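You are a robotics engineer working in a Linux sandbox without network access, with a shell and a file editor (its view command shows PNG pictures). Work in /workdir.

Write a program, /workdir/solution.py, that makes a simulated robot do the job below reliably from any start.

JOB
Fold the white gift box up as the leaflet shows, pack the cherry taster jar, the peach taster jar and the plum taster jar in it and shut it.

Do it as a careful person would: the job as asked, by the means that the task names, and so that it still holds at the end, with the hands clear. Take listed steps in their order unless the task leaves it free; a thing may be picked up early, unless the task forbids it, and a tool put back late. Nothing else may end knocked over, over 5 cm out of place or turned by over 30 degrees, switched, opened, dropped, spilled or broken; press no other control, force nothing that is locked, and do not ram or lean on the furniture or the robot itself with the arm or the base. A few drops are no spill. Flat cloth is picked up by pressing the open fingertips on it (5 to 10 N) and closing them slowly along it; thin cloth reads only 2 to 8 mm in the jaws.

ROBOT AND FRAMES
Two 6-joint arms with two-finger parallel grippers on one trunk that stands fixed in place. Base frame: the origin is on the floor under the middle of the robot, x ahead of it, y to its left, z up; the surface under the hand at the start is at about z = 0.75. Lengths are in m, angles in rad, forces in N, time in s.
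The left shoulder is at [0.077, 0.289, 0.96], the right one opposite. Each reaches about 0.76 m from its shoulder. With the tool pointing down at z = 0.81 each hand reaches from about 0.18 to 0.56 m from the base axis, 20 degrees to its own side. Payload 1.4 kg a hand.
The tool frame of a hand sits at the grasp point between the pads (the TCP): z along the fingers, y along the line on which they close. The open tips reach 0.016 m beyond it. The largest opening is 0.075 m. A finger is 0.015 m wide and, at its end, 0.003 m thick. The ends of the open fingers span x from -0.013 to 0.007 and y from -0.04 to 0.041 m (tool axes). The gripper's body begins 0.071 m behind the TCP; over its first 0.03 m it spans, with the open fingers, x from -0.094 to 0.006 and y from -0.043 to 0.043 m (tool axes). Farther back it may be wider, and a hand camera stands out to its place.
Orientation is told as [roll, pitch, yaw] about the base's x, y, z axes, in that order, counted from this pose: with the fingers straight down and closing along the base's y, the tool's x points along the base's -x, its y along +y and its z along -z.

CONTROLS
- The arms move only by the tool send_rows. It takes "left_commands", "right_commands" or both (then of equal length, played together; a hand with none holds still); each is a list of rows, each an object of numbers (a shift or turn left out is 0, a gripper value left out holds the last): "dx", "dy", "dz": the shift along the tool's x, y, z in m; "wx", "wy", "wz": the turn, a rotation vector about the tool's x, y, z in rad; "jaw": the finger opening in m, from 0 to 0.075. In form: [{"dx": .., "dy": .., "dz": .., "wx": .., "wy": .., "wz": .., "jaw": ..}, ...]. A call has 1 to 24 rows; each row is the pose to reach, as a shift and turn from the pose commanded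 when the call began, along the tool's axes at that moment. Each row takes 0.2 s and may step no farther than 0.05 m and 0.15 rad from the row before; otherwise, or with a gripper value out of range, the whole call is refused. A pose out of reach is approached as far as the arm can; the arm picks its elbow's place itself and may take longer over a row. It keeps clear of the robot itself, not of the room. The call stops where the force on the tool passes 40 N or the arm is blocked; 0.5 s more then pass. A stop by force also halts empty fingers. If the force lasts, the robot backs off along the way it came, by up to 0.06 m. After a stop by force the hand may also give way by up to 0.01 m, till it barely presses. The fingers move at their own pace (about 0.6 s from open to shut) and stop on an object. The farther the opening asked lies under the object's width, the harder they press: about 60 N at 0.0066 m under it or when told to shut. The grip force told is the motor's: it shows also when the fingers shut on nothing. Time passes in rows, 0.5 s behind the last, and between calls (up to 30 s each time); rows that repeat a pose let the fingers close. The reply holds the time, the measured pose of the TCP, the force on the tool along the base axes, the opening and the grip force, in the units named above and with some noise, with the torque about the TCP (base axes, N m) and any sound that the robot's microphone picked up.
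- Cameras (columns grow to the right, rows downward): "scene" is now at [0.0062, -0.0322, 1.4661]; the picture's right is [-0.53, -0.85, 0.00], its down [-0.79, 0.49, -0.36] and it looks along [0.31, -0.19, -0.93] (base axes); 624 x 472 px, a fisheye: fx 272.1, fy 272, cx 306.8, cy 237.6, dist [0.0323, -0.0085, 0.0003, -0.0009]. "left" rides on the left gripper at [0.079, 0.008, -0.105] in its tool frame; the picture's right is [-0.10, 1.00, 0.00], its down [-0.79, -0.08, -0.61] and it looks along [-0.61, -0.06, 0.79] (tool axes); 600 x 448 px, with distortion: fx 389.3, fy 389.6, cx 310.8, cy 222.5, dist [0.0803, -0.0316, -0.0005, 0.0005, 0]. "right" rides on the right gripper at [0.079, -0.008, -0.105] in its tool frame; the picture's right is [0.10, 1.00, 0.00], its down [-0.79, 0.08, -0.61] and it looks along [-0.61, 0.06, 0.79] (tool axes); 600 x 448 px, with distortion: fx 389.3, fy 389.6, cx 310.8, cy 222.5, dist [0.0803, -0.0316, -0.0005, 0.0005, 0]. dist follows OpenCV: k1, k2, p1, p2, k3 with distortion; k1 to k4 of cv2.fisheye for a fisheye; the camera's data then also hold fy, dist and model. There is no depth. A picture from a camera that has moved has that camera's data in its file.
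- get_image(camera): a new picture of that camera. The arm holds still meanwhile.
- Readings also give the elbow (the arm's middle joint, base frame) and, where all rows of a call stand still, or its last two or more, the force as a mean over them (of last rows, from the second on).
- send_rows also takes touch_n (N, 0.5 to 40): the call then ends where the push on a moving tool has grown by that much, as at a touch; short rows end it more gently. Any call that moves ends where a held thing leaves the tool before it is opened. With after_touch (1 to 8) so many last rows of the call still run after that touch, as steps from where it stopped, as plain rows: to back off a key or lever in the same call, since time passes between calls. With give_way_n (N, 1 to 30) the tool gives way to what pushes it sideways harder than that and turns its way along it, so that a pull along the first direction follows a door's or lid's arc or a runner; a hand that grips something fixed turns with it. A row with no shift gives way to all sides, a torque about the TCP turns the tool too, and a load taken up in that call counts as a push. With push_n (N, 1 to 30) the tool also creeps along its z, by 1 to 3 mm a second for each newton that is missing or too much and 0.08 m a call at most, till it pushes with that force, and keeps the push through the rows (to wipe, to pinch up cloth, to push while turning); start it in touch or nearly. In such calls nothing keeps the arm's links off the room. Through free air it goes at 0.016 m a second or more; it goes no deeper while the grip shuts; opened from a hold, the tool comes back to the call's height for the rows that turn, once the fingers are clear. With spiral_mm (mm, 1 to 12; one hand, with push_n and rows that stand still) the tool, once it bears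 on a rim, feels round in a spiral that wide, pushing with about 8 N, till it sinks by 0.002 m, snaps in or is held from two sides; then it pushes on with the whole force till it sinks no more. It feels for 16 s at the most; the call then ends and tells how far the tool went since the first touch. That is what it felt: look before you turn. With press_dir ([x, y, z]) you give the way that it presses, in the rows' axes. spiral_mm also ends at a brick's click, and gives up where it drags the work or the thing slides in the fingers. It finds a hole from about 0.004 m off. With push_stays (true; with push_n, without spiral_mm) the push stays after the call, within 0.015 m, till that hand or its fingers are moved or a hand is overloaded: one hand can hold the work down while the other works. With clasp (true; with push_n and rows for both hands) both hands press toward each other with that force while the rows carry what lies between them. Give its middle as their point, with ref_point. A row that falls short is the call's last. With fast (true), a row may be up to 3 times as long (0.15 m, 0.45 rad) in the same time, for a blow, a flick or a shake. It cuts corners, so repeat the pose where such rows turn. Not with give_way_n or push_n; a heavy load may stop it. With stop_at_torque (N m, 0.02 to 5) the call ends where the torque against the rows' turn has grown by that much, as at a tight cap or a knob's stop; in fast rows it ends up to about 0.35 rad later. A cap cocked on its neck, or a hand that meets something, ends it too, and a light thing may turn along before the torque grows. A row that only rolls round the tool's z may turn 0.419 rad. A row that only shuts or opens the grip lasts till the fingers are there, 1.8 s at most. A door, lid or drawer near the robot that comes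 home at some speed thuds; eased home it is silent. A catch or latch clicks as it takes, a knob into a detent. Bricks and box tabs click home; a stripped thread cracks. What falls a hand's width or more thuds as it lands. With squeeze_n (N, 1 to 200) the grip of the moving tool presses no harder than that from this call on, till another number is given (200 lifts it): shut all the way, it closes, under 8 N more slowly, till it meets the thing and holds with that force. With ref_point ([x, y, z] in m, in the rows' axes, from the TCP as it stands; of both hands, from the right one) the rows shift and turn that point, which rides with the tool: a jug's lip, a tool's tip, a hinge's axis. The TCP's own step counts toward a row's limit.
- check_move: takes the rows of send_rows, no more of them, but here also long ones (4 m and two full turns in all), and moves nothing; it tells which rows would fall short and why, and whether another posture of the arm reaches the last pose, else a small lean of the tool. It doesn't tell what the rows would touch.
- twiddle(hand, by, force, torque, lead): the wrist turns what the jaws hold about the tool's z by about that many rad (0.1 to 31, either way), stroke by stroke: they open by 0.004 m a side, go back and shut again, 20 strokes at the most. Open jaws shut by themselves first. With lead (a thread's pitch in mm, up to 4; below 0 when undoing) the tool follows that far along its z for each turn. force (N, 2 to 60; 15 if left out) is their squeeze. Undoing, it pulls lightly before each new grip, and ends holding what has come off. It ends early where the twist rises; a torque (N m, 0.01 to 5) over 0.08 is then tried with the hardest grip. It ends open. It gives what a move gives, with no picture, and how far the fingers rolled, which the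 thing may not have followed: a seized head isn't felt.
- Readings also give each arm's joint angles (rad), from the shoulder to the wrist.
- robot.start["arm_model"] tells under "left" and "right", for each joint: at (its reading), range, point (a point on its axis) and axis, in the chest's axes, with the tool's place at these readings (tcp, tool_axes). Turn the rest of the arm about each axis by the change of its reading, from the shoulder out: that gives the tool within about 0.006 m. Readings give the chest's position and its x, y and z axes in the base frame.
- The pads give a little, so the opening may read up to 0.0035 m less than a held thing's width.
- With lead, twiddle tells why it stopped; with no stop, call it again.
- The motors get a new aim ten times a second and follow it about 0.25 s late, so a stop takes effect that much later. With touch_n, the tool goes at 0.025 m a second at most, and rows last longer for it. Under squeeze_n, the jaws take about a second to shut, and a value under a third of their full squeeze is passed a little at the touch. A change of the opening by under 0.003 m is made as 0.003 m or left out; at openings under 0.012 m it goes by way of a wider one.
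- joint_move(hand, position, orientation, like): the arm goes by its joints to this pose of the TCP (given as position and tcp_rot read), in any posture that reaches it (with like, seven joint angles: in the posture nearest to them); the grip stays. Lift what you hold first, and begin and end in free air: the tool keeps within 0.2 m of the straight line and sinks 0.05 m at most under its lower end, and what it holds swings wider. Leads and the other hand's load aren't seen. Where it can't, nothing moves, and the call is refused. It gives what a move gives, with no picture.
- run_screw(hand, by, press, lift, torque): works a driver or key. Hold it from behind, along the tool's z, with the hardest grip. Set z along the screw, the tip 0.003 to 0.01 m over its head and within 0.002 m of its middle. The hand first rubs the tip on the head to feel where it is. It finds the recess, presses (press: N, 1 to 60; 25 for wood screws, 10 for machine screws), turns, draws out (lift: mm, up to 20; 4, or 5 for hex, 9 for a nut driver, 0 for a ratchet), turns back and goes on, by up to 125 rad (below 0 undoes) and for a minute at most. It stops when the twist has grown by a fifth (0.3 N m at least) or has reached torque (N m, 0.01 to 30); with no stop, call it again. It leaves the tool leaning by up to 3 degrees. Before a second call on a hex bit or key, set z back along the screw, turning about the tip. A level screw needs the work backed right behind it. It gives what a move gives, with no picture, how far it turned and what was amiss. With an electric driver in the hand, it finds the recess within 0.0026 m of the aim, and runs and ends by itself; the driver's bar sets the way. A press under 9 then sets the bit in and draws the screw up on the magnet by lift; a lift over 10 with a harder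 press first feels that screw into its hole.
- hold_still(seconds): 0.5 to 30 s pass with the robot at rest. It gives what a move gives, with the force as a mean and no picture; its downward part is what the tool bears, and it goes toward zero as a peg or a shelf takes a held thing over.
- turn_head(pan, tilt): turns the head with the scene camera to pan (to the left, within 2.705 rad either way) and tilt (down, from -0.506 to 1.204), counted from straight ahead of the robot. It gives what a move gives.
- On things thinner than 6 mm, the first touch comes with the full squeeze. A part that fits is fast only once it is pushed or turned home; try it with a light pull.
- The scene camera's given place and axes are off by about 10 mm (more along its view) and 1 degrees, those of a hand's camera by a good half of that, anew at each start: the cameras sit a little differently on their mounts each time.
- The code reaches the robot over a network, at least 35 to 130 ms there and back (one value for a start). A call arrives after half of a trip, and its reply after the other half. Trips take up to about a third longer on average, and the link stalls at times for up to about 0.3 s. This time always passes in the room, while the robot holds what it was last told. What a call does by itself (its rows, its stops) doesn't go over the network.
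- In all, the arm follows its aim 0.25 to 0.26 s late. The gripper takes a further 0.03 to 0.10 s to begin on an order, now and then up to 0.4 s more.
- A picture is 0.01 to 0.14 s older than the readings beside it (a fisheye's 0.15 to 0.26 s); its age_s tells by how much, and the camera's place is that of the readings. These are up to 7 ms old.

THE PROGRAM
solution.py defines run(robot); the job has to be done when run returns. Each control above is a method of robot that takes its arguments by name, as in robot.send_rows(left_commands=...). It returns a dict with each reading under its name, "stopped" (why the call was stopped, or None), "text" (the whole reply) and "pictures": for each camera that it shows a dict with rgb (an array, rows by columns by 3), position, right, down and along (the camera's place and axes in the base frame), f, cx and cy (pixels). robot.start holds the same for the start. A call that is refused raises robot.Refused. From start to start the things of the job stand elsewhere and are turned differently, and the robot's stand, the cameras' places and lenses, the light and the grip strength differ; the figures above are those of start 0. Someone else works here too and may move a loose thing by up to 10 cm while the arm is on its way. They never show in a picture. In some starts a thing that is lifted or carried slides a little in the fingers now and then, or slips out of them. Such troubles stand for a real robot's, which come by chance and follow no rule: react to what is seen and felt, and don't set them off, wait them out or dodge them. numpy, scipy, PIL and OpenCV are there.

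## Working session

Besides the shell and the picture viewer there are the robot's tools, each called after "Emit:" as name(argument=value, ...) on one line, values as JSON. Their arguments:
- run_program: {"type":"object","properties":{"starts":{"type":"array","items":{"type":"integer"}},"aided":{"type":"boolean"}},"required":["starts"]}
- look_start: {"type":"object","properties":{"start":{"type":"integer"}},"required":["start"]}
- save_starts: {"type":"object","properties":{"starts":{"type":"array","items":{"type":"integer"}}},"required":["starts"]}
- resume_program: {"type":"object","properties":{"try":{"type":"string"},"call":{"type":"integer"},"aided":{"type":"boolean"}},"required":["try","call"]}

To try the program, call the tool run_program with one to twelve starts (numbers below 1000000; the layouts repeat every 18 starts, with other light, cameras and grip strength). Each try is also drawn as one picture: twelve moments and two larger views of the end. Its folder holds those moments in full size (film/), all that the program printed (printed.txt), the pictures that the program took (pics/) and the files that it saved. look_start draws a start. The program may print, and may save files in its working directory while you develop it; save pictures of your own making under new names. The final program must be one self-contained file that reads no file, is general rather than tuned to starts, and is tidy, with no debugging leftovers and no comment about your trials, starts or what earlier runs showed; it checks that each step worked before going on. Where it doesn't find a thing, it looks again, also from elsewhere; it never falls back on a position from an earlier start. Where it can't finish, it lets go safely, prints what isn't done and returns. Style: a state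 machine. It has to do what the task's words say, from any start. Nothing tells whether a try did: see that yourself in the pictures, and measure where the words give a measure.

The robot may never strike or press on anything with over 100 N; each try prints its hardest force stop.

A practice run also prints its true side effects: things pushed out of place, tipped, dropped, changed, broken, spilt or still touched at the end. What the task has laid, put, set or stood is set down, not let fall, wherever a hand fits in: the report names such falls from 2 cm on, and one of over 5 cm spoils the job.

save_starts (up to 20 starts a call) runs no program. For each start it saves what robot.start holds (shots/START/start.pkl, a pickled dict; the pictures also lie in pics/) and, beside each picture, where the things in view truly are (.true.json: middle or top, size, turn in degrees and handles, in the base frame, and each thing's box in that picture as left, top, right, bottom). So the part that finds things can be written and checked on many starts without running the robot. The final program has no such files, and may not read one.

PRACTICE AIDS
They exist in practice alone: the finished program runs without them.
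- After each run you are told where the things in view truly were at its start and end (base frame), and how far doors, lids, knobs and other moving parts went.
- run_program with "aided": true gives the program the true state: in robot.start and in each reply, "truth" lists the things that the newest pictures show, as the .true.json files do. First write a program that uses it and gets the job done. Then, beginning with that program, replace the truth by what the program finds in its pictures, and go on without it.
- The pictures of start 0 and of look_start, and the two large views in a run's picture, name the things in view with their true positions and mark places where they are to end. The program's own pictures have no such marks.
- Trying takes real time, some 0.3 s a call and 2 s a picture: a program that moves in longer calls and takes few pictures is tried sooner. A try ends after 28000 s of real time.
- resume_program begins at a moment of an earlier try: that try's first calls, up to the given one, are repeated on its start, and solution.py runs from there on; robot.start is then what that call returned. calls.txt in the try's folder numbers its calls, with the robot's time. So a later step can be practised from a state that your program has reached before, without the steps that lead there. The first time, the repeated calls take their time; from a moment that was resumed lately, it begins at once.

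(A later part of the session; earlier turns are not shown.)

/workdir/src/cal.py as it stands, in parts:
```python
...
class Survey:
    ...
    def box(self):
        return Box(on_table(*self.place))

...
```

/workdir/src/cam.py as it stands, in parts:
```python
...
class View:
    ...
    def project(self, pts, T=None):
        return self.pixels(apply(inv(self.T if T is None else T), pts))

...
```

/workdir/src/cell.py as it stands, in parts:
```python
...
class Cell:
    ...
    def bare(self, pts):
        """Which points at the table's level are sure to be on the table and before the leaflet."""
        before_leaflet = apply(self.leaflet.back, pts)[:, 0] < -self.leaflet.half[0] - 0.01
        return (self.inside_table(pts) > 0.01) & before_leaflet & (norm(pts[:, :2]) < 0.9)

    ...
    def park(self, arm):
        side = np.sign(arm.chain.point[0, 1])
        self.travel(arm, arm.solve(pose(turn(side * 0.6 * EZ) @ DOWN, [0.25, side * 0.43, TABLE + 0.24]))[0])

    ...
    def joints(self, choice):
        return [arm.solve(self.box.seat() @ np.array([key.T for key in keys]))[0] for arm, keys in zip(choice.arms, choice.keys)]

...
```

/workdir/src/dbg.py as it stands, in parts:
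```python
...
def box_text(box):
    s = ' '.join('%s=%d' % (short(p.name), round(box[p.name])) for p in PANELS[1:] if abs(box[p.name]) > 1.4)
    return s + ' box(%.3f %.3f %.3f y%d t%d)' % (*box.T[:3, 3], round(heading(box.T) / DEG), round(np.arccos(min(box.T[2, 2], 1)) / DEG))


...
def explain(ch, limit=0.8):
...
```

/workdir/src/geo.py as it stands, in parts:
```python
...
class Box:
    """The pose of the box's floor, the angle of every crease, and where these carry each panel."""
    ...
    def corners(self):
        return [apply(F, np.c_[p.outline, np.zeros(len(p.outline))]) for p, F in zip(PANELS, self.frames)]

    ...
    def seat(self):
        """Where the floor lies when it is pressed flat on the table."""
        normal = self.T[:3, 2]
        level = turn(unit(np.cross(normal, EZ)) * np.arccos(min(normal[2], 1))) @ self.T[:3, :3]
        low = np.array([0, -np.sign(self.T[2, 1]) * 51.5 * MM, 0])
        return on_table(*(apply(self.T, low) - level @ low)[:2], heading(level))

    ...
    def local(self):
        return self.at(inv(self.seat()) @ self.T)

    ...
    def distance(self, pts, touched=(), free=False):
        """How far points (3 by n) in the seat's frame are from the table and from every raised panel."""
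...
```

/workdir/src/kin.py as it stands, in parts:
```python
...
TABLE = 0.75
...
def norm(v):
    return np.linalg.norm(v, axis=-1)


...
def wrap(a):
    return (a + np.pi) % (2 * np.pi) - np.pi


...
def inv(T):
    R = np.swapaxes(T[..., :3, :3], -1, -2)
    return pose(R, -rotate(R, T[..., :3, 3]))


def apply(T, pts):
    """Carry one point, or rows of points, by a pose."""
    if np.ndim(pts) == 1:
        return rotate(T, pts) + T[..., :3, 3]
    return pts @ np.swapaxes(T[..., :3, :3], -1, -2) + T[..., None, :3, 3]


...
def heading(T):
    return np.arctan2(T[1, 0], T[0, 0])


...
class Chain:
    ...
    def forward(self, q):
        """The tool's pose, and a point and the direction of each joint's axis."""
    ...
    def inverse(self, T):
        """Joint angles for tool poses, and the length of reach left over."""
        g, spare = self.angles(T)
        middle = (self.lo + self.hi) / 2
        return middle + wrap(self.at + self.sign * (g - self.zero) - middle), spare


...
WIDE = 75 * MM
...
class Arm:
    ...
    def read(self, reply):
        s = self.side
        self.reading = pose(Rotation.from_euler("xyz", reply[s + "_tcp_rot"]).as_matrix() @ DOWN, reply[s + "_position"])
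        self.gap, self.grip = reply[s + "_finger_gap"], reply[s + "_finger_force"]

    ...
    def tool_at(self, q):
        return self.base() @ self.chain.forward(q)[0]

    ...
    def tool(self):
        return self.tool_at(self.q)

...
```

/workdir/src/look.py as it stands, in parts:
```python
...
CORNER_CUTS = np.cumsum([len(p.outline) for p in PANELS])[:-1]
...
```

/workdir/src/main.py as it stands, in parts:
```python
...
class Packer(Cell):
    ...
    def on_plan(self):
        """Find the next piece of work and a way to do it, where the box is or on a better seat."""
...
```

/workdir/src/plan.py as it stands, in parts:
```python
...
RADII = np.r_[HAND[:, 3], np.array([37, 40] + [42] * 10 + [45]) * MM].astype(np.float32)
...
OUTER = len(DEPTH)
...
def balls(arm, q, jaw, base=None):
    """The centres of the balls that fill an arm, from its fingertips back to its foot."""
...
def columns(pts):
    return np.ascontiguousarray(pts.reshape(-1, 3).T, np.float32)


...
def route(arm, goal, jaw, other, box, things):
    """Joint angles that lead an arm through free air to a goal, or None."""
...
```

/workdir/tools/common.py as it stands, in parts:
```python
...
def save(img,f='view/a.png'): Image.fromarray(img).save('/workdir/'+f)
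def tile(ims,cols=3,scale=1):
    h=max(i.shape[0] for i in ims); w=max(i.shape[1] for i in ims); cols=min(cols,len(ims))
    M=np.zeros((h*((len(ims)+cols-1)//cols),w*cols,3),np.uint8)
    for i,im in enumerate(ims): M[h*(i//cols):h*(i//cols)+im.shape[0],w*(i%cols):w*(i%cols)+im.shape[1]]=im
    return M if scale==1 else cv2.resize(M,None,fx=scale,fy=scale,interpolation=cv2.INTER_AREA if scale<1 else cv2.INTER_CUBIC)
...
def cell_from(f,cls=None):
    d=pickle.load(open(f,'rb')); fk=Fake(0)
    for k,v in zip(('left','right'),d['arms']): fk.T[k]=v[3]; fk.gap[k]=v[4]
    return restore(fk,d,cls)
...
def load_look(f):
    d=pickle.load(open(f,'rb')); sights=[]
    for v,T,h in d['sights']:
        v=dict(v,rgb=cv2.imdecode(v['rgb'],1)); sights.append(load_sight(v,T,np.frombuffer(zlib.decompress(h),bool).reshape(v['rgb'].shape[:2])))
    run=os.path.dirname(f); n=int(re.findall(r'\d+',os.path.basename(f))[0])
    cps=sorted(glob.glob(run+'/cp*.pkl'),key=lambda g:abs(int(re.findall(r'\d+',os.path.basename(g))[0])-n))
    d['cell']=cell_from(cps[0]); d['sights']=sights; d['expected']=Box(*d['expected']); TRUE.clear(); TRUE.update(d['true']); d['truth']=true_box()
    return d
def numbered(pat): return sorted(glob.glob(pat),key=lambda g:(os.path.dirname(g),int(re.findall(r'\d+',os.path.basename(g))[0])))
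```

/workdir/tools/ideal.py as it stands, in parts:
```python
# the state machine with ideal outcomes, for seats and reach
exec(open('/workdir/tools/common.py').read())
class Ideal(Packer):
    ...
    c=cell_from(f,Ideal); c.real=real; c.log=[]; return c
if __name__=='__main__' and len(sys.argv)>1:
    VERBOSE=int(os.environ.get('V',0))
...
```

View /workdir/view/a.png

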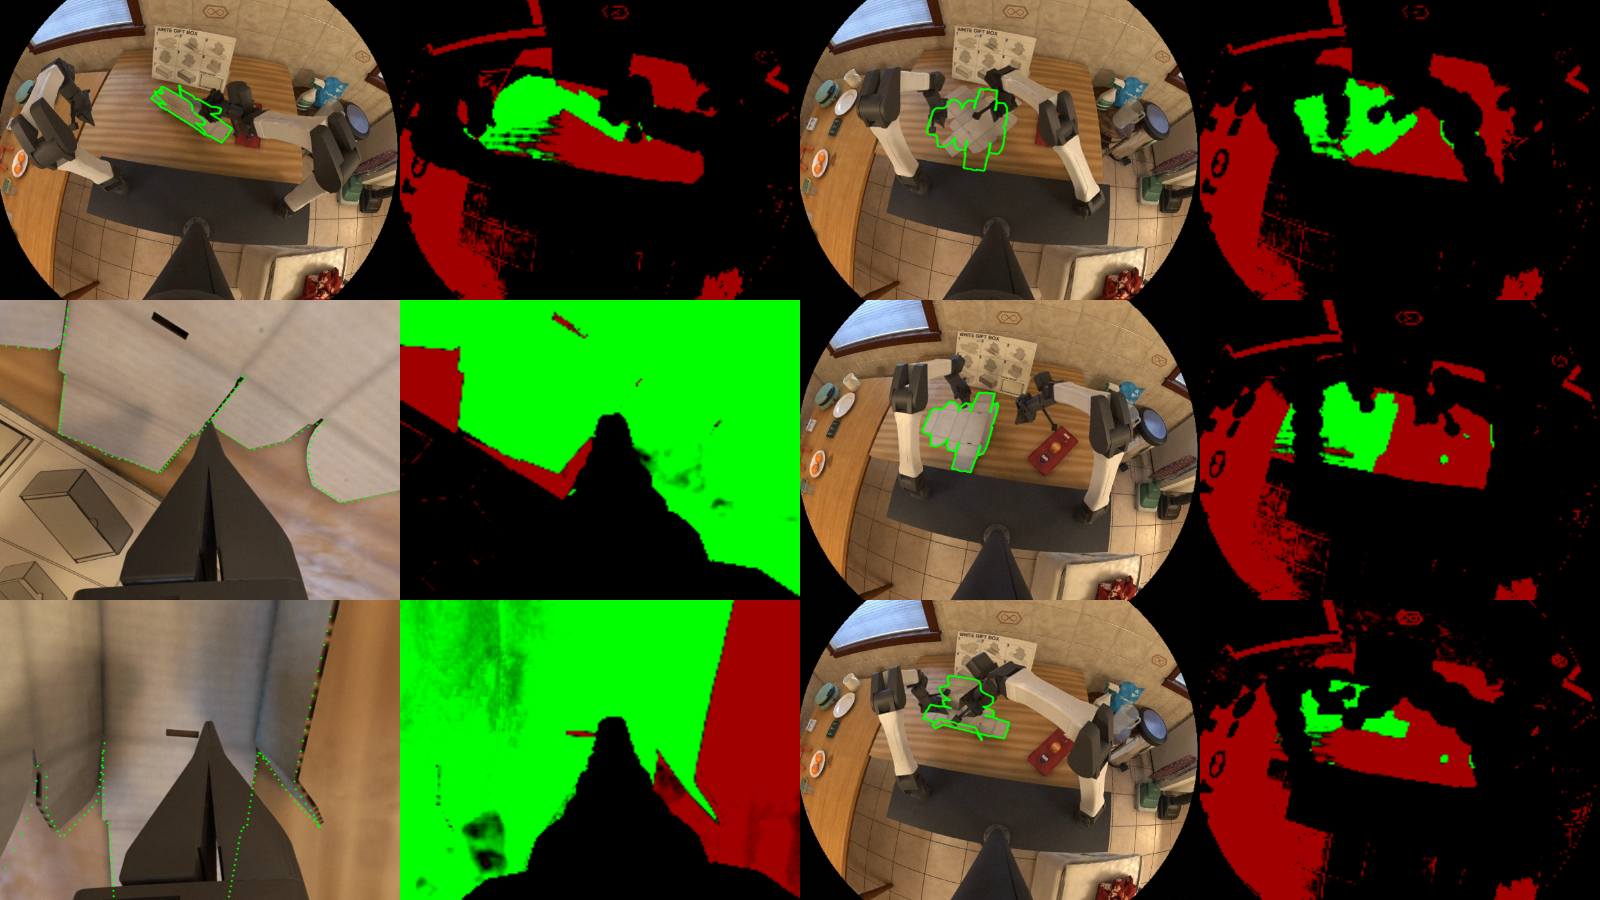

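```bash
cd /workdir && cat > tools/colour.py <<'EOF'
exec(open('/workdir/tools/common.py').read())
def good_box(d):
    got=Box(*d['got']); tb=d['truth']
    return Box(got.T,tb.angles) if norm(got.T[:2,3]-tb.T[:2,3])<0.025 and abs(wrap(heading(got.T)-heading(tb.T)))<0.03 else None
def labelled(s,box,bare):
    size=tuple(s.view.size//3); small=lambda img: cv2.resize(img[:3*size[1],:3*size[0]].astype(np.float32),size,interpolation=cv2.INTER_AREA)
    L=np.log(small(s.view.rgb)+6)
    rays=s.view.rays(3*np.moveaxis(np.mgrid[:size[1],:size[0]][::-1],0,-1)+1)@s.T[:3,:3].T
    ground=s.T[:3,3]+rays*((s.T[2,3]-TABLE)/np.maximum(-rays[:,2:],1e-3))
    clear=small(s.hidden)<0.05; top=bare(ground).reshape(clear.shape)
    px=np.clip((s.view.project(np.vstack(box.corners()),s.T)-1)/3,-600,600); m=np.zeros(clear.shape,np.uint8)
    for o in np.split((16*px).astype(np.int32),CORNER_CUTS): cv2.fillPoly(m,[o],1,shift=4)
    k=np.ones((3,3),np.uint8)
    return L,(cv2.erode(m,k)>0)&clear,(cv2.dilate(m,k,iterations=2)==0)&clear&top
if __name__=='__main__':
    ims=[]
    for st in (1,2,3,11):
        H={}
        for f in numbered(f'/workdir/runs/073_start{st}/look*.pkl')[:45]:
            d=load_look(f); b=d['got'] and good_box(d)
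            if not b: continue
            for s in d['sights']:
                cam='scene' if s.view.fisheye else round(float(s.view.f[0]),2)
                L,c,t=labelled(s,b,d['cell'].bare)
                for j,m in enumerate((t,c)):
                    h=np.histogram2d((L[...,0]-L[...,1])[m],(L[...,0]-L[...,2])[m],(160,200),((-0.2,0.7),(-0.5,1.5)))[0]
                    H.setdefault(cam,np.zeros((160,200,3)))[...,j]+=h
        for cam,h in H.items():
            im=(255*np.log1p(h*3e5/h.sum())/np.log(1500)).clip(0,255).astype(np.uint8)[::-1].copy(); im=cv2.resize(im,None,fx=2,fy=1.5); cv2.putText(im,f'{st} {cam}',(3,14),0,0.5,(255,255,255),1); ims.append(im)
    save(tile(ims,3))
EOF
OMP_NUM_THREADS=1 python3 tools/colour.py
```

```text
(no output)
```

View /workdir/view/a.png

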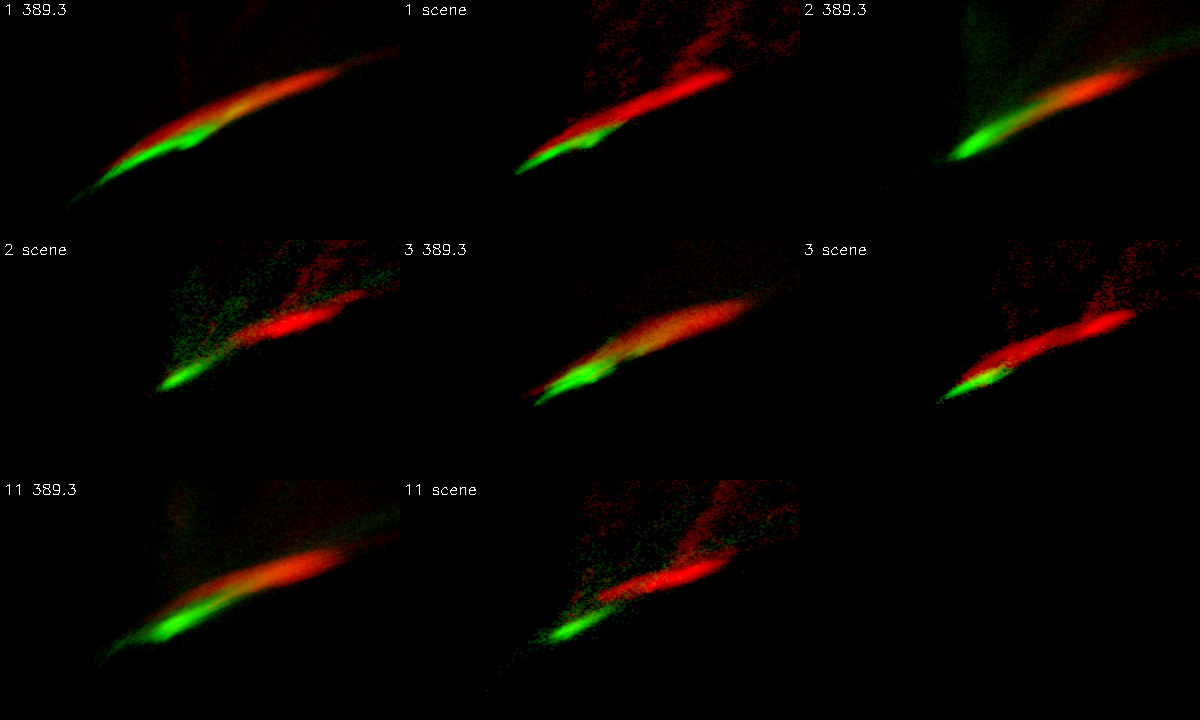

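```bash
cd /workdir && ls runs/073_start1 | grep -v pkl; grep -n -B1 -A1 "held up" runs/073_start1/printed.txt runs/073_start11/printed.txt | cut -c1-160; awk '$1>=1084 && $1<=1092' runs/073_start1/calls.txt | cut -c1-300; cat src/plan.py
```

```text
calls.txt
film
film.png
pics
printed.txt
solution.py
runs/073_start1/printed.txt-100-439 moved (0.386 0.173 0.750 y-62 t0) (0.271 0.273 0.750 y-45 t0) | true F=38 B=9 (395 183 y-24 t9)
runs/073_start1/printed.txt:101:446 TROUBLE inspect: the left arm is held up
runs/073_start1/printed.txt-102-446 -- RECOVER n196 
--
runs/073_start1/printed.txt-160-668    . l -32,43,5 F 0,0,0 g0 | F=31 B=51 (420 75 y16 t0) 
runs/073_start1/printed.txt:161:670 TROUBLE fold: the right arm is held up
runs/073_start1/printed.txt-162-670 -- RECOVER n296 
--
runs/073_start1/printed.txt-676-2367 -- PICK_JAR n1010 plum
runs/073_start1/printed.txt:677:2386 TROUBLE pick_jar: the left arm is held up
runs/073_start1/printed.txt-678-2386 -- RECOVER n1016 
--
runs/073_start11/printed.txt-188-731 -- INSPECT n313 
runs/073_start11/printed.txt:189:742 TROUBLE inspect: the left arm is held up
runs/073_start11/printed.txt-190-742 -- RECOVER n320 
1084 2523.1 s send_rows
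1085 2524.3 s send_rows
1086 2525.9 s send_rows
1087 2527.7 s send_rows
1088 2529.3 s send_rows
1089 2529.3 s get_image
1090 2538.5 s send_rows
1091 2538.6 s get_image
1092 2538.7 s get_image


# ---------------------------------------------------------------- room to move

# Balls (x, z or x, y, z, then radius) that fill a finger and the rest of a hand, in the tool frame.
FINGER = np.array([(-3.5, 13.5, 2), (3.5, 13.5, 2), (-10, 6, 2.5), (3.5, 6, 2.5), (-17, -3, 3), (-7, -3, 3), (3, -3, 3),
                   (-26, -13, 4), (-12, -13, 4), (2, -13, 4), (-37, -24, 6), (-18, -24, 6), (0, -24, 6),
                   (-55, -38, 8), (-37, -38, 8), (-19, -38, 8), (-2, -38, 8),
                   (-88, -54, 12), (-67, -52, 12), (-45, -54, 12), (-23, -54, 12), (-2, -54, 12)]) * MM
BODY = np.array([(x, y, -76, 19) for x in (-80, -44, -8) for y in (-28, 0, 28)]
                + [(-44, 0, -110, 33), (-44, 0, -150, 34), (0, 0, -122, 9), (22, 0, -122, 9), (44, 0, -122, 9),
                   (84, 0, -112, 27)]) * MM
HAND = np.vstack([np.c_[FINGER[:, 0], s * FINGER[:, 2], FINGER[:, 1:]] for s in (1, -1)] + [BODY])
LOAD = np.array([0, 0, 11, 29]) * MM
OPENING = np.outer(np.repeat([0.5, -0.5, 0], [len(FINGER), len(FINGER), len(BODY)]), EY)
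RADII = np.r_[HAND[:, 3], np.array([37, 40] + [42] * 10 + [45]) * MM].astype(np.float32)
DEPTH = np.r_[TIP[2] - HAND[:, 2], [0.2] * 4]
OUTER = len(DEPTH)
NEED = np.clip(2 * MM + 0.08 * DEPTH, 2 * MM, 14 * MM).astype(np.float32)
COARSE = np.flatnonzero((RADII > 7 * MM) | (RADII < 2.2 * MM))


def balls(arm, q, jaw, base=None):
    """The centres of the balls that fill an arm, from its fingertips back to its foot."""
    T, P, axes = arm.chain.forward(q)
    foot, shoulder, elbow, wrist, bend = np.moveaxis(P, -2, 0)[:5]
    back, steps = np.cross(unit(wrist - elbow), axes[..., 2, :]), np.linspace(0, 1, 5)
    links = [2 * bend - apply(T, arm.chain.wrist), bend] + [wrist + t * (elbow - wrist + back * 50 * MM) for t in steps]
    links += [elbow + t * (shoulder - elbow) for t in steps] + [foot]
    hand = apply(T, HAND[:, :3] + np.asarray(jaw)[..., None, None] * OPENING)
    centres = np.concatenate([hand, np.stack(links, -2)], -2).astype(np.float32)
    return apply((arm.base() if base is None else base).astype(np.float32), centres)


def both_balls(arm, q, jaw, give=0):
    """An arm's balls as they truly lie and as the robot is told; both must keep clear of the other arm's."""
    return np.array([balls(arm, q, jaw), balls(arm, q - arm.bend(q) + give, jaw, np.eye(4))])


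def standing(arm):
    return both_balls(arm, arm.q[None], arm.gap, arm.chain.inverse(arm.aim)[0] - arm.chain.inverse(arm.reading)[0])


class Slab:
    """An obstacle: an upright block, or with a radius a round thing."""

    def __init__(self, x, y, yaw, length, width, top, radius=0.0):
        self.seat, self.half, self.top, self.radius = on_table(x, y, yaw), np.array([length, width]) / 2, top, radius
        self.back = inv(self.seat).astype(np.float32)

    def distance(self, pts):
        """How far points (3 by n) are from the block."""
        d = self.back[:3, :3] @ pts + self.back[:3, 3:]
        outside = lambda d: np.sqrt((np.maximum(d, 0) ** 2).sum(0)) + np.minimum(d.max(0), 0)
        return outside(np.array([outside(abs(d[:2]) - self.half[:, None].astype(np.float32)) - self.radius, d[2] - self.top]))


ROBOT_BODY = [Slab(0, 0, 0, 0.32, 0.84, 0.15), Slab(0, 0, 0, 0.12, 0.12, 0.8)]


def columns(pts):
    return np.ascontiguousarray(pts.reshape(-1, 3).T, np.float32)


def gap_among(pts, obstacles):
    flat = columns(pts)
    return np.min([slab.distance(flat) for slab in obstacles] + [np.ones_like(flat[0])], 0).reshape(pts.shape[:-1])


# A room is a clearance in units of its need: 1 is the least that is comfortable.

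def room_at(centres, box, seat, touched=(), depth=0):
    """The outer balls' room at the box; the fingers' ends may touch some panels."""
    local = apply(inv(seat).astype(np.float32), centres[:, :OUTER])
    gap = box.distance(columns(local), touched, np.tile(DEPTH < depth, len(local)))
    return (gap.reshape(-1, OUTER) - RADII[:OUTER]) / NEED


def room_around(centres, things):
    """The outer balls' room at things on the table and, true or told, at the robot's body."""
    outer = centres[..., :OUTER, :]
    gap = np.minimum(gap_among(outer[0], things), gap_among(outer, ROBOT_BODY).min(0))
    return (gap - RADII[:OUTER]) / (NEED + 6 * MM)


def room_between(a, b):
    """The room of one arm's coarse balls from the other arm."""
    a, b, radii = a[..., COARSE, :], b[..., COARSE, :], RADII[COARSE]
    squares = -2 * a @ np.swapaxes(b, -1, -2)
    squares += (a * a).sum(-1)[..., None] + 1e-6
    squares += (b * b).sum(-1)[..., None, :]
    gaps = np.sqrt(squares, out=squares)
    gaps -= radii[:, None]
    return (gaps.min(-2).min(0) - radii) / (14 * MM)


def free_room(arm, q, jaw, other, box, things):
    """The rooms of an arm's postures among all that stands still."""
    centres = both_balls(arm, q, jaw)
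    near = np.minimum(room_at(centres[0], box.local(), box.seat()), room_around(centres, things))
    rooms = [near, room_between(standing(other), centres)]
    if arm.laden:
        jar = apply(arm.tool_at(q), LOAD[:3])
        gap = np.minimum(box.local().distance(columns(apply(inv(box.seat()), jar))), gap_among(jar, things))
        rooms.append((gap[:, None] - LOAD[3]) / (8 * MM))
    return np.hstack(rooms)


def lack(room):
    """Shortfalls for rooms: a mild one below 1.6 and a steep one below 0.8."""
    return np.concatenate([1.6 - room, 4 * (0.8 - room)], -1)


def cost_of(shortfalls):
    return (np.maximum(shortfalls, 0) ** 2).sum(-1)


def newton_step(value, slope, damping, least, most):
    """The bounded, damped step that does most for linearised shortfalls."""
    near = value > -0.3 * abs(slope).sum(1)
    value, slope = value[near], slope[near]
    step, held = np.zeros(len(least)), np.zeros(len(least), bool)
    for share in (1, 0.6, 0.6, 0.6, 0.5, 0.5):
        active = value + slope @ step > 0
        pull = slope[active].T @ (value + slope @ step)[active] + damping * step
        held = ((step <= least) & (pull > 0)) | ((step >= most) & (pull < 0))
        step = np.clip(step - share * np.linalg.solve(slope[active].T @ slope[active] + np.diag(damping + 1e9 * held), pull), least, most)
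    return step


def descend(shortfalls, x, lo, hi, rounds):
    """Lower the cost from each row of x; every round goes on with only so many of the best."""
    span = hi - lo
    probes = np.vstack([np.zeros(len(span)), np.diag(span)[span > 0] * 1e-3])
    tries = [dict(cost=np.inf, next=row, damping=1.0) for row in x]
    for count in rounds:
        tries = sorted(tries, key=lambda t: t["cost"])[:count]
        values = shortfalls(np.vstack([t["next"] + probes for t in tries])).reshape(len(tries), len(probes), -1)
        for t, value in zip(tries, values):
            cost = cost_of(value[0])
            t["damping"] *= 0.5 if cost < t["cost"] else 5
            if cost < t["cost"]:
                t.update(cost=cost, x=t["next"], value=value[0], slope=(value[1:] - value[0]).T / 1e-3)
            least, most = ((bound - t["x"])[span > 0] / span[span > 0] for bound in (lo, hi))
            step = newton_step(t["value"], t["slope"], t["damping"] * (20 * t["cost"] + 5), least, most)
            t["next"] = t["x"] + step @ probes[1:] / 1e-3
    best = min(tries, key=lambda t: t["cost"])
    return best["x"], best["cost"]


JOINT_WEIGHTS = np.array([2, 2, 2, 1, 1, 0.7])


def route(arm, goal, jaw, other, box, things):
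    """Joint angles that lead an arm through free air to a goal, or None."""
    start, t = arm.q, np.linspace(0, 1, 9)[1:, None]

    def judge(vias):
        stops = np.concatenate([np.tile(start, (len(vias), 1, 1)), vias.reshape(-1, 2, 6), np.tile(goal, (len(vias), 1, 1))], 1)
        legs = np.diff(stops, axis=1)
        q = stops[:, :-1, None] + t * legs[:, :, None]
        room = free_room(arm, q.reshape(-1, 6), jaw, other, box, things).reshape(len(vias), -1)
        length = (legs * JOINT_WEIGHTS).reshape(len(vias), -1)
        return np.c_[2 * lack(room), 0.3 * (4 - room), length, -length], room.min(1)

    lo, hi = np.tile(arm.chain.lo + 0.15, 2), np.tile(arm.chain.hi - 0.15, 2)
    least = min(0.4, free_room(arm, np.array([start, goal]), jaw, other, box, things).min() - 0.3)
    vias = straight = np.r_[(2 * start + goal) / 3, (start + 2 * goal) / 3]
    for spread, enough in ((0.3, 3), (0.7, least), (1.2, least)):
        if judge(vias[None])[1][0] > enough:
            break
        tries = np.clip(straight + spread * RANDOM.normal(size=(40, 12)), lo, hi)
        tries = tries[np.argsort(cost_of(judge(tries)[0]))]
        vias = descend(lambda x: judge(x)[0], tries, lo, hi, [2] * 2 + [1] * 5)[0]
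    return np.vstack([vias.reshape(2, 6), goal]) if judge(vias[None])[1][0] > least else None


def tool_turn(lean_x, lean_y, roll):
    """A tool rolled about the vertical, its fingers then swung toward x and y by these angles."""
    return turn(vec(lean_y, -lean_x, 0)) @ turn(vec(0, 0, roll)) @ DOWN


def placed(R, p, point=TIP):
    """The tool pose that has a point of the tool at p."""
    return pose(R, p - rotate(R, point))


def backed(T, distance):
    return shifted(T, -np.asarray(distance)[..., None] * T[..., :3, 2])


GAZE = unit([-0.42, 0, 0.91])


def viewpoints(arm, target, distance, count):
    """Random reachable postures whose camera has the target in the clear part of its picture."""
    R = tool_turn(*RANDOM.uniform(-1.1, 1.1, (2, count)), RANDOM.uniform(-np.pi, np.pi, count))
    q, leeway = arm.solve(placed(R, target, arm.mount[:3, 3] + GAZE * RANDOM.uniform(*distance, (count, 1))))
    return q[leeway > 0.15]
```

```bash
cd /workdir && sed -n 95,256p src/kin.py; ls runs/073_start1/film; awk '$1>=1009 && $1<=1019' runs/073_start1/calls.txt | tr '\n' ';'
```

```text
def heading(T):
    return np.arctan2(T[1, 0], T[0, 0])


def place_of(seat):
    return np.r_[seat[:2, 3], heading(seat)]


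def apart(A, B):
    """How far two seats differ, taken at a hand's length from their middle."""
    return norm(A[:2, 3] - B[:2, 3]) + 0.12 * abs(wrap(heading(A) - heading(B)))


# ---------------------------------------------------------------- arms

class Chain:
    """Kinematics of one arm: a yaw joint, three pitch joints, a side bend and a roll."""
    LIVE = [0, 1, 3, 4, 5, 6]

    def __init__(self, start, side):
        m = start["arm_model"][side]
        chest = pose(np.array(start["chest axes"]).T, start["chest position"])
        self.at = np.array(m["at"])[self.LIVE]
        self.lo, self.hi = np.array(m["range"])[self.LIVE].T
        self.point = P = apply(chest, np.array(m["point"])[self.LIVE])
        self.axis = unit(rotate(chest, np.array(m["axis"])[self.LIVE]))
        self.lines = np.stack([np.c_[P, np.ones(6)], np.c_[self.axis, np.zeros(6)]], -1)
        self.twist = pose(skew(self.axis), np.cross(P, self.axis)) - np.diag([0, 0, 0, 1])
        self.tool = chest @ pose(Rotation.from_matrix(np.array(m["tool_axes"]).T).as_matrix(), m["tcp"])
        wrist = P[5] + self.axis[5] * ((P[4] - P[5]) @ self.axis[5])
        self.wrist = apply(inv(self.tool), wrist)
        self.shoulder = norm(P[1, :2] - P[0, :2]), P[1, 2]
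        self.links = norm(P[2] - P[1]), norm(P[3] - P[2]), norm(wrist - P[3])
        self.zero = self.angles(self.tool)[0]
        self.sign = np.sign(np.diag(self.angles(self.forward(self.at + 0.02 * np.eye(6))[0])[0] - self.zero))

    def forward(self, q):
        """The tool's pose, and a point and the direction of each joint's axis."""
        a = (q - self.at)[..., None, None]
        joints = np.eye(4) + np.sin(a) * self.twist + (1 - np.cos(a)) * (self.twist @ self.twist)
        for i in range(1, 6):
            joints[..., i, :, :] = joints[..., i - 1, :, :] @ joints[..., i, :, :]
        lines = joints[..., :3, :] @ self.lines
        return joints[..., 5, :, :] @ self.tool, lines[..., 0], lines[..., 1]

    def angles(self, T):
        """Geometric joint angles for tool poses, and the length of reach left over."""
        R, W = T[..., :3, :3], apply(T, self.wrist)
        dx, dy = W[..., 0] - self.point[0, 0], W[..., 1] - self.point[0, 1]
        yaw = np.arctan2(dy, dx)
        c, s = np.cos(yaw)[..., None], np.sin(yaw)[..., None]
        out, side = R[..., 0, :] * c + R[..., 1, :] * s, R[..., 1, :] * c - R[..., 0, :] * s
        dip = np.arctan2(-R[..., 2, 2], out[..., 2])
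        upper, fore, hand = self.links
        r = np.hypot(dx, dy) - hand * np.cos(dip) - self.shoulder[0]
        z = W[..., 2] + hand * np.sin(dip) - self.shoulder[1]
        span, aim = np.hypot(r, z), np.arctan2(-z, r)
        first = aim - np.arccos(np.clip((upper ** 2 + span ** 2 - fore ** 2) / (2 * upper * span), -1, 1))
        second = aim + np.arccos(np.clip((fore ** 2 + span ** 2 - upper ** 2) / (2 * fore * span), -1, 1))
        u = -out * np.sin(dip)[..., None] - R[..., 2, :] * np.cos(dip)[..., None]
        bend, roll = np.arcsin(np.clip(side[..., 2], -1, 1)), np.arctan2(u[..., 1], u[..., 0])
        return vec(yaw, first, second - first, dip - second, bend, roll), upper + fore - span

    def inverse(self, T):
        """Joint angles for tool poses, and the length of reach left over."""
        g, spare = self.angles(T)
        middle = (self.lo + self.hi) / 2
        return middle + wrap(self.at + self.sign * (g - self.zero) - middle), spare


TIP = np.array([0, 0, 16 * MM])
WIDE = 75 * MM
STIFFNESS = np.array([80.0, 80, 80, 10, 10, 10])


class Arm:
    """One arm: its readings, and how its true pose differs from them."""
    # Joint offsets (6), sag of the four loaded joints (4), lean (2) and shift (3) of the base, camera mount (6).
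    USUAL = np.r_[np.zeros(6), 0.0012, 0.001, 0.008, 0.01, 0, -0.019, np.zeros(9)]
    SPREAD = np.r_[0.008, 0.01, 0.01, 0.06, 0.04, 0.04, 0.0007, 0.0007, 0.004, 0.004,
                   0.006, 0.006, 0.02, 0.012, 0.012, 0.012, 0.012, 0.012, 0.004, 0.004, 0.006]
    # What each joint carries, in kg lumped at the joints and at the hand's middle.
    MASSES = np.triu(np.tile([0, 0.6, 1.1, 0.5, 0.5, 0, 1.2], (6, 1)))

    def __init__(self, start, side):
        self.side, self.chain = side, Chain(start, side)
        self.error = self.USUAL.copy()
        self.read(start)
        self.aim, self.jaw = self.reading, self.gap
        self.lens = View(start["pictures"][side])
        self.nominal_mount = inv(self.reading) @ self.lens.T
        self.astray = self.laden = False

    def read(self, reply):
        s = self.side
        self.reading = pose(Rotation.from_euler("xyz", reply[s + "_tcp_rot"]).as_matrix() @ DOWN, reply[s + "_position"])
        self.gap, self.grip = reply[s + "_finger_gap"], reply[s + "_finger_force"]

    def base(self):
        R, foot = turn(np.r_[self.error[10:12], 0]), self.chain.point[0]
        return pose(R, foot - R @ foot + self.error[12:15])

    def bend(self, q):
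        """True joint angles less their readings."""
        T, P, axes = self.chain.forward(q)
        masses = self.MASSES @ np.concatenate([P, apply(T, [-0.038, 0, -0.115])[..., None, :]], -2)
        moments = masses - self.MASSES.sum(1)[:, None] * P
        weight = 9.81 * (moments[..., 0] * axes[..., 1] - moments[..., 1] * axes[..., 0])
        return self.error[:6] + weight * np.r_[0, self.error[6:10], 0]

    def true_joints(self, reading):
        q = self.chain.inverse(reading)[0]
        return q + self.bend(q)

    def tool_at(self, q):
        return self.base() @ self.chain.forward(q)[0]

    @property
    def q(self):
        return self.true_joints(self.reading)

    @property
    def aims(self):
        return np.r_[self.chain.inverse(self.aim)[0], self.jaw]

    @property
    def tool(self):
        return self.tool_at(self.q)

    @property
    def mount(self):
        return self.nominal_mount @ pose(turn(self.error[15:18]), self.error[18:])

    def camera(self, read):
        """The true pose of the hand's camera, from the pose that comes with a picture."""
        return self.tool_at(self.true_joints(read @ inv(self.nominal_mount))) @ self.mount

    def solve(self, T):
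        """True joint angles for true tool poses, and their least distance from a limit (below 0: out of reach)."""
        q, spare = self.chain.inverse(inv(self.base()) @ T)
        return q, np.minimum(self.leeway(q), 10 * spare - 0.05)

    def leeway(self, q):
        offset = self.error[:6]
        return np.minimum(q - self.chain.lo - np.maximum(offset, 0), self.chain.hi + np.minimum(offset, 0) - q).min(-1)

    def levers(self, q):
        """How each joint moves and turns the fingertips."""
        T, points, axes = self.chain.forward(q)
        return np.concatenate([np.cross(axes, apply(T, TIP)[..., None, :] - points), axes], -1)

    def give(self, q, load):
        """How far the soft joints trail their aims while the fingertips exert a force and a torque."""
        return (self.levers(q) * load[..., None, :]).sum(-1) / STIFFNESS

    def push(self):
        """The force that the fingertips exert, from how far the joints trail their aims."""
        q = self.chain.inverse(self.reading)[0]
        trust = 1 / np.array([0.6, 0.8, 0.6, 0.1, 0.1, 0.1])
        torque = STIFFNESS * (self.chain.inverse(self.aim)[0] - q)
        return np.linalg.lstsq(self.levers(q)[:, :3] * trust[:, None], torque * trust, rcond=None)[0]
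00_0s.png
01_2234s.png
02_2578s.png
03_2723s.png
04_2826s.png
05_2968s.png
06_2999s.png
07_3050s.png
08_3083s.png
09_3115s.png
10_3165s.png
11_3181s.png
1009 2367.1 s send_rows;1010 2367.2 s get_image;1011 2374.2 s send_rows;1012 2379.9 s send_rows;1013 2380.7 s joint_move;1014 2383.0 s send_rows;1015 2383.9 s joint_move;1016 2386.2 s send_rows;1017 2387.0 s joint_move;1018 2391.6 s send_rows;1019 2391.7 s get_image;
```

```bash
cd /workdir && cat > /tmp/t.py <<'EOF'
exec(open('/workdir/tools/common.py').read())
c=cell_from('/workdir/runs/073_start1/cp1010.pkl'); c.rig.robot.robot.joint_move=None
print(c.on_plan(),box_text(c.box)); ch=c.choice; explain(ch)
print([a.tool[:3,3] for a in c.arms])
c.park(ch.arms[1]); arm=ch.arms[0]; goal=c.joints(ch)[0][0]
print('start',arm.q,'goal',goal, arm.chain.lo,arm.chain.hi)
for _ in range(3):
    way=route(arm,goal,WIDE,ch.arms[1],c.box,c.things); st=np.vstack([arm.q,way]); q=np.vstack([np.linspace(a,b,8) for a,b in zip(st,st[1:])])
    B=balls(arm,q,WIDE); loc=apply(inv(c.box.seat()),B); gap=c.box.local().distance(columns(loc)).reshape(len(q),-1)-RADII
    print('outer',(gap[:,:OUTER].min(1)*1000).round()); print('inner',(gap[:,OUTER:].min(1)*1000).round()); print(arm.tool_at(q)[::3,:3,3].T); print('spare',arm.chain.inverse(arm.chain.forward(q)[0])[1].round(2), abs(arm.chain.inverse(arm.chain.forward(q)[0])[0]-q).max())
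EOF
OMP_NUM_THREADS=1 python3 /tmp/t.py
```

```text
State.PICK_JAR F=89 B=84 L=-5 rfe=87 rbe=82 rW=9 rO=90 rT=91 rI=95 lfe=93 lbe=94 lW=4 lO=89 lT=86 lI=95 box(0.392 -0.000 0.750 y-95 t0)
  l cost 7.3 room 0.71 flaws 0.3 seat 0.0; 0.6 box(h0) 0.8 b59; 0.7 box(h0) 0.8 b59; 0.8 box(h0) 0.7 b38
  x 0.22 -0.95 -0.01 0.03 0.99 0.39 -0.00 -1.65
[array([0.249, 0.429, 0.989]), array([0.387, 0.001, 0.847])]
start [-0.563  0.079  1.741  1.342  1.577  0.035] goal [1.088 1.065 0.814 1.05  1.583 0.141] [-2.583 -1.536  0.035 -1.536  0.035 -2.059] [3.019 2.059 3.054 1.536 3.107 2.059]
outer [220. 217. 214. 212. 200. 170. 138. 102. 102.  96.  73.  52.  32.  36.  47.  56.  56.  23.  11.  27.  45.  57.  34.  41.]
inner [124. 124. 124. 124. 124. 124. 124. 124. 124. 124. 124. 124. 124. 124. 124. 124. 124. 124. 124. 124. 124. 124. 124. 124.]
[[ 0.249  0.356  0.452  0.489  0.498  0.468  0.425  0.342]
 [ 0.429  0.394  0.308  0.23   0.107 -0.02  -0.073 -0.133]
 [ 0.989  0.981  0.977  0.984  1.008  1.031  0.974  0.889]]
spare [0.14 0.13 0.12 0.11 0.11 0.1  0.09 0.09 0.09 0.08 0.07 0.06 0.05 0.04 0.04 0.03 0.03 0.03 0.03 0.03 0.02 0.02 0.02 0.02] 6.031375013182405e-05
outer [220. 219. 217. 214. 209. 182. 163. 142. 142. 127.  92.  77.  56.  52.  49.  36.  36.  30.  29.  31.  37.  33.  19.  41.]
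inner [124. 124. 124. 124. 124. 124. 124. 124. 124. 124. 124. 124. 124. 124. 124. 124. 124. 124. 124. 124. 124. 124. 124. 124.]
[[ 0.249  0.302  0.341  0.356  0.359  0.335  0.336  0.312]
 [ 0.429  0.377  0.306  0.251  0.162  0.071  0.007 -0.092]
 [ 0.989  0.983  0.973  0.965  0.95   0.931  0.904  0.862]]
spare [0.14 0.13 0.13 0.12 0.11 0.11 0.1  0.1  0.1  0.09 0.08 0.08 0.07 0.07 0.06 0.06 0.06 0.05 0.04 0.04 0.03 0.03 0.03 0.02] 4.5161314748742853e-05
outer [220. 219. 218. 217. 209. 187. 167. 148. 148. 118. 104.  80.  61.  60.  46.  36.  36.  30.  29.  31.  38.  36.  20.  41.]
inner [124. 124. 124. 124. 124. 124. 124. 124. 124. 124. 124. 124. 124. 124. 124. 124. 124. 124. 124. 124. 124. 124. 124. 124.]
[[ 0.249  0.306  0.348  0.364  0.366  0.338  0.337  0.312]
 [ 0.429  0.378  0.306  0.249  0.155  0.06  -0.002 -0.096]
 [ 0.989  0.986  0.979  0.973  0.959  0.941  0.912  0.866]]
spare [0.14 0.13 0.12 0.12 0.11 0.1  0.1  0.09 0.09 0.08 0.08 0.07 0.07 0.06 0.06 0.05 0.05 0.05 0.04 0.04 0.03 0.03 0.02 0.02] 4.5161314748742853e-05
```

```bash
cd /workdir && V() { tools/log.py 073 $1 $2 $3 -v | grep -v '^[0-9]* --' | cut -c1-150; echo; }; V 1 975 1001; V 11 440 566;  V 11 1480 1518; V 2 125 172; V 11 360 384
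```

```text
984 do Press+Stroke -70 -9.61 .06 .02 -2.71 18 -.69 .55 3.16 -.87 -.08 2.77 .44 .24 -1.71
985    . l -72,-8,11 F 1,0,-2 g0 | F=86 B=81 lfe=-42 lbe=-9 rfe=-42 (452 248 y-97 t0)
987    . l -73,-15,2 F 0,0,-19 g0 | F=86 B=81 lfe=-42 lbe=-9 rfe=-42 (452 248 y-97 t0)
996    . r 74,-42,25 F -10,-1,-6 g0 | F=102 B=81 lfe=-42 lbe=-9 rfe=32 rO=-5 rT=4 (468 260 y-90 t1)
997    . r 74,-42,25 F -10,-1,-6 g0 | F=102 B=81 lfe=-42 lbe=-9 rfe=32 rO=-5 rT=4 (468 260 y-90 t1)
999    . r 65,-35,38 F 0,1,1 g0 | F=99 B=81 lfe=-42 lbe=-9 rfe=5 rbe=-9 (468 260 y-90 t0)
1000    . r 57,-29,83 F 1,0,1 g0 | F=96 B=81 lfe=-42 lbe=-9 rfe=5 (468 260 y-90 t0)
1001    . l -73,-11,41 F 0,0,1 g0 | F=96 B=81 lfe=-42 lbe=-9 rfe=5 (468 259 y-90 t0)
1001 moved (.440 .239 .750 y-98 t0) (.440 .339 .750 y-78 t0) | true F=96 B=81 lfe=-42 lbe=-9 rfe=5 (468 259 y-90 t0)

443 do Press+Sweep -74 -30 .07 .34 -.03 59 252 -.63 -.70 1.95 -73 165 -.48 -.77 1.04 .40 .06 .47
445    . r -73,-28,32 F 0,1,-1 g0 | F=42 B=15 (391 65 y27 t15)
447    . r -83,-43,0 F -1,2,-19 g0 | F=42 B=15 (391 63 y27 t0)
461    . l -73,14,112 F 1,0,-1 g0 | F=42 B=106 L=7 (392 62 y26 t0)
463    . l -73,14,112 F 0,0,-1 g0 | F=42 B=106 L=7 (392 62 y26 t0)
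464    . l -46,68,153 F 1,3,1 g0 | F=42 B=83 L=4 (392 62 y26 t0)
466    . r -78,-39,59 F 0,0,1 g0 | F=42 B=68 (394 58 y27 t13)
466 moved (.396 .063 .764 y27 t15) (.425 -.034 .789 y-7 t48) | true F=42 B=68 (394 58 y27 t13)
474 L.96 F=41 B=46 (.394 .071 y27) E7,-3 
484 L.94  (.393 .072 y27) E6,-2 
484 P crease front wall: l 0 1.51 cpu 2
493 do Press+Sweep -48 44 -.00 -.11 .00 -48 -100 .15 .48 -.36 -48 -94 .12 .48 -.36 .40 .06 .47
495    . l -50,50,15 F 0,0,-1 g0 | F=41 B=46 (387 74 y27 t46)
496    . l -50,52,1 F 0,-3,-17 g0 | F=41 B=46 lO=3 (387 73 y28 t46)
504    . r -60,-19,0 F 0,2,-4 g0 | F=41 B=46 lO=3 (387 73 y28 t47)
519    . r -61,-20,-2 F -1,4,-13 g0 | F=41 B=46 lO=3 (387 73 y28 t47)
521    . r -58,-47,79 F 0,0,1 g0 | F=41 B=46 lO=3 (387 73 y28 t47)
522    . l -52,55,47 F 1,1,1 g0 | F=41 B=46 (387 73 y28 t47)
528 L.96  (.394 .070 y27) E7,-3 
528 P crease front wall: l 0 1.53 cpu 2
538 do Press+Sweep -48 37 -.00 -.11 .00 -48 -105 .18 .50 -.39 -49 -96 .10 .58 -.39 .40 .06 .48
540    . l -50,43,22 F 0,0,-2 g0 | F=41 B=46 (387 73 y28 t47)
541    . l -48,42,1 F 0,-3,-18 g0 | F=41 B=49 (395 57 y28 t0)
548    . r -52,-14,30 F 1,6,-12 g0 | F=142 B=49 lfe=-13 (395 57 y28 t0)
562    . r -52,-7,16 F -1,3,-16 g0 | F=160 B=49 lfe=-76 rfe=-76 (395 57 y28 t0)
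564    . r -57,-49,77 F 0,0,0 g0 | F=104 B=49 lfe=-43 (395 57 y28 t0)
566    . l -50,48,51 F 0,1,1 g0 | F=97 B=49 lfe=-43 (395 57 y28 t1)
566 moved (.394 .070 .789 y27 t46) (.422 .023 .787 y13 t45) | true F=97 B=49 lfe=-43 (395 57 y28 t1)

1490 do Press+Pinch -158 -30 .04 .31 -.10 102 183 -1.79 -.62 .35 .14 1.00
1491    . r -88,-35,71 F 0,1,-1 g0 | F=89 B=90 lfe=89 lbe=89 lO=90 lT=83 lI=96 rT=82 (347 140 y58 t0)
1493    . r -89,-37,62 F 0,1,-11 g0 | F=89 B=90 lfe=90 lbe=90 lO=90 lT=88 lI=92 rT=82 (347 140 y58 t0)
1497    . l 100,74,118 F -1,-1,-2 g25 | F=89 lfe=90 lbe=90 lO=90 lT=88 lI=91 rbe=89 rT=82 (347 140 y58 t0)
1500    . l 99,74,116 F 0,0,-1 g0 | F=89 lfe=90 lbe=90 lO=90 lT=88 lI=91 rbe=89 rT=82 (347 140 y58 t0)
1503    . l 99,62,121 F -2,-1,-2 g0 | F=89 L=9 lfe=90 lbe=90 lO=90 lT=88 lI=91 rbe=90 rT=82 rW=10 (347 139 y58 t1)
1515    . l 87,69,122 F -3,-1,-2 g0 | F=90 lfe=90 lbe=90 lO=90 lT=93 lI=86 rO=90 rT=82 rI=97 rW=59 (317 131 y74 t0)
1517    . l 87,66,118 F 0,-1,0 g0 | F=90 lfe=90 lbe=90 lO=90 lT=93 lI=86 rO=90 rT=82 rI=97 rW=51 (317 131 y74 t0)
1518    . l 94,64,181 F 0,0,1 g26 | F=90 lfe=90 lbe=90 lO=90 lT=93 lI=86 rT=82 rW=34 (319 122 y72 t0)
1518 moved (.354 .138 .750 y57 t0) (.330 .114 .750 y76 t0) | true F=90 lfe=90 lbe=90 lO=90 lT=93 lI=86 rT=82 rW=34 (319 122 y72 t0)

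133 do Drag+Drag -.00 -.10 -.00 .00 -3.01 -.00 .00 -3.01 -.03 .15 .00 .00 .34 -.00 .00 .34 .38 .17 -1.13
139    . l -35,149,1 F 0,1,-5 g0 |  (389 171 y-64 t0)
142    . l -134,69,2 F -1,-1,-5 g0 |  (412 178 y-21 t0)
143    . l -134,71,2 F 0,0,-2 g0 |  (412 178 y-21 t0)
145    . l -138,68,53 F 0,0,3 g0 |  (417 177 y-19 t0)
145 moved (.401 .166 .750 y-7 t0) (.413 .175 .750 y-20 t0) | true  (417 177 y-19 t0)
153 L.95  (.409 .174 y-19) E-8,-3 
153 P lift floor off table: l 22 -.15 cpu 4 -> (.41 .17 6)
163 do Drag+Drag -.04 .23 .00 .00 .94 .00 .00 .94 -.04 -.10 -.00 .00 .04 .00 .00 .04 .41 .17 -.34
169    . r -41,-105,1 F -1,1,-7 g0 |  (417 177 y-19 t0)
171    . r -4,-114,1 F 3,0,-5 g0 |  (425 172 y-8 t0)
172    . r -3,-113,2 F 1,0,-3 g0 |  (426 172 y-8 t0)

370 do Drag+Drag -.18 -.03 -.03 -.00 1.38 -.02 .02 1.39 .07 .04 .00 -.01 -1.70 .01 -.01 -1.70 .40 .11 .16
376    . l 63,39,1 F 1,0,-6 g0 | F=42 B=15 (390 111 y10 t0)
378    . l 55,31,3 F 0,0,0 g0 | F=42 B=15 (389 96 y15 t3) stopped in row 8 (right hand): force on tool passed its limit at 40 N (the readings are from
380    . l 55,30,3 F 0,0,0 g0 | F=42 B=15 (389 96 y15 t2)
382    . r -168,-94,-1 F 0,0,0 g0 | F=42 B=15 (389 96 y15 t5)
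384 TROUBLE reseat: a move was stopped: stopped in row 8 (right hand): force on tool passed its limit at 40 N (the readings are from after stop); comm
```

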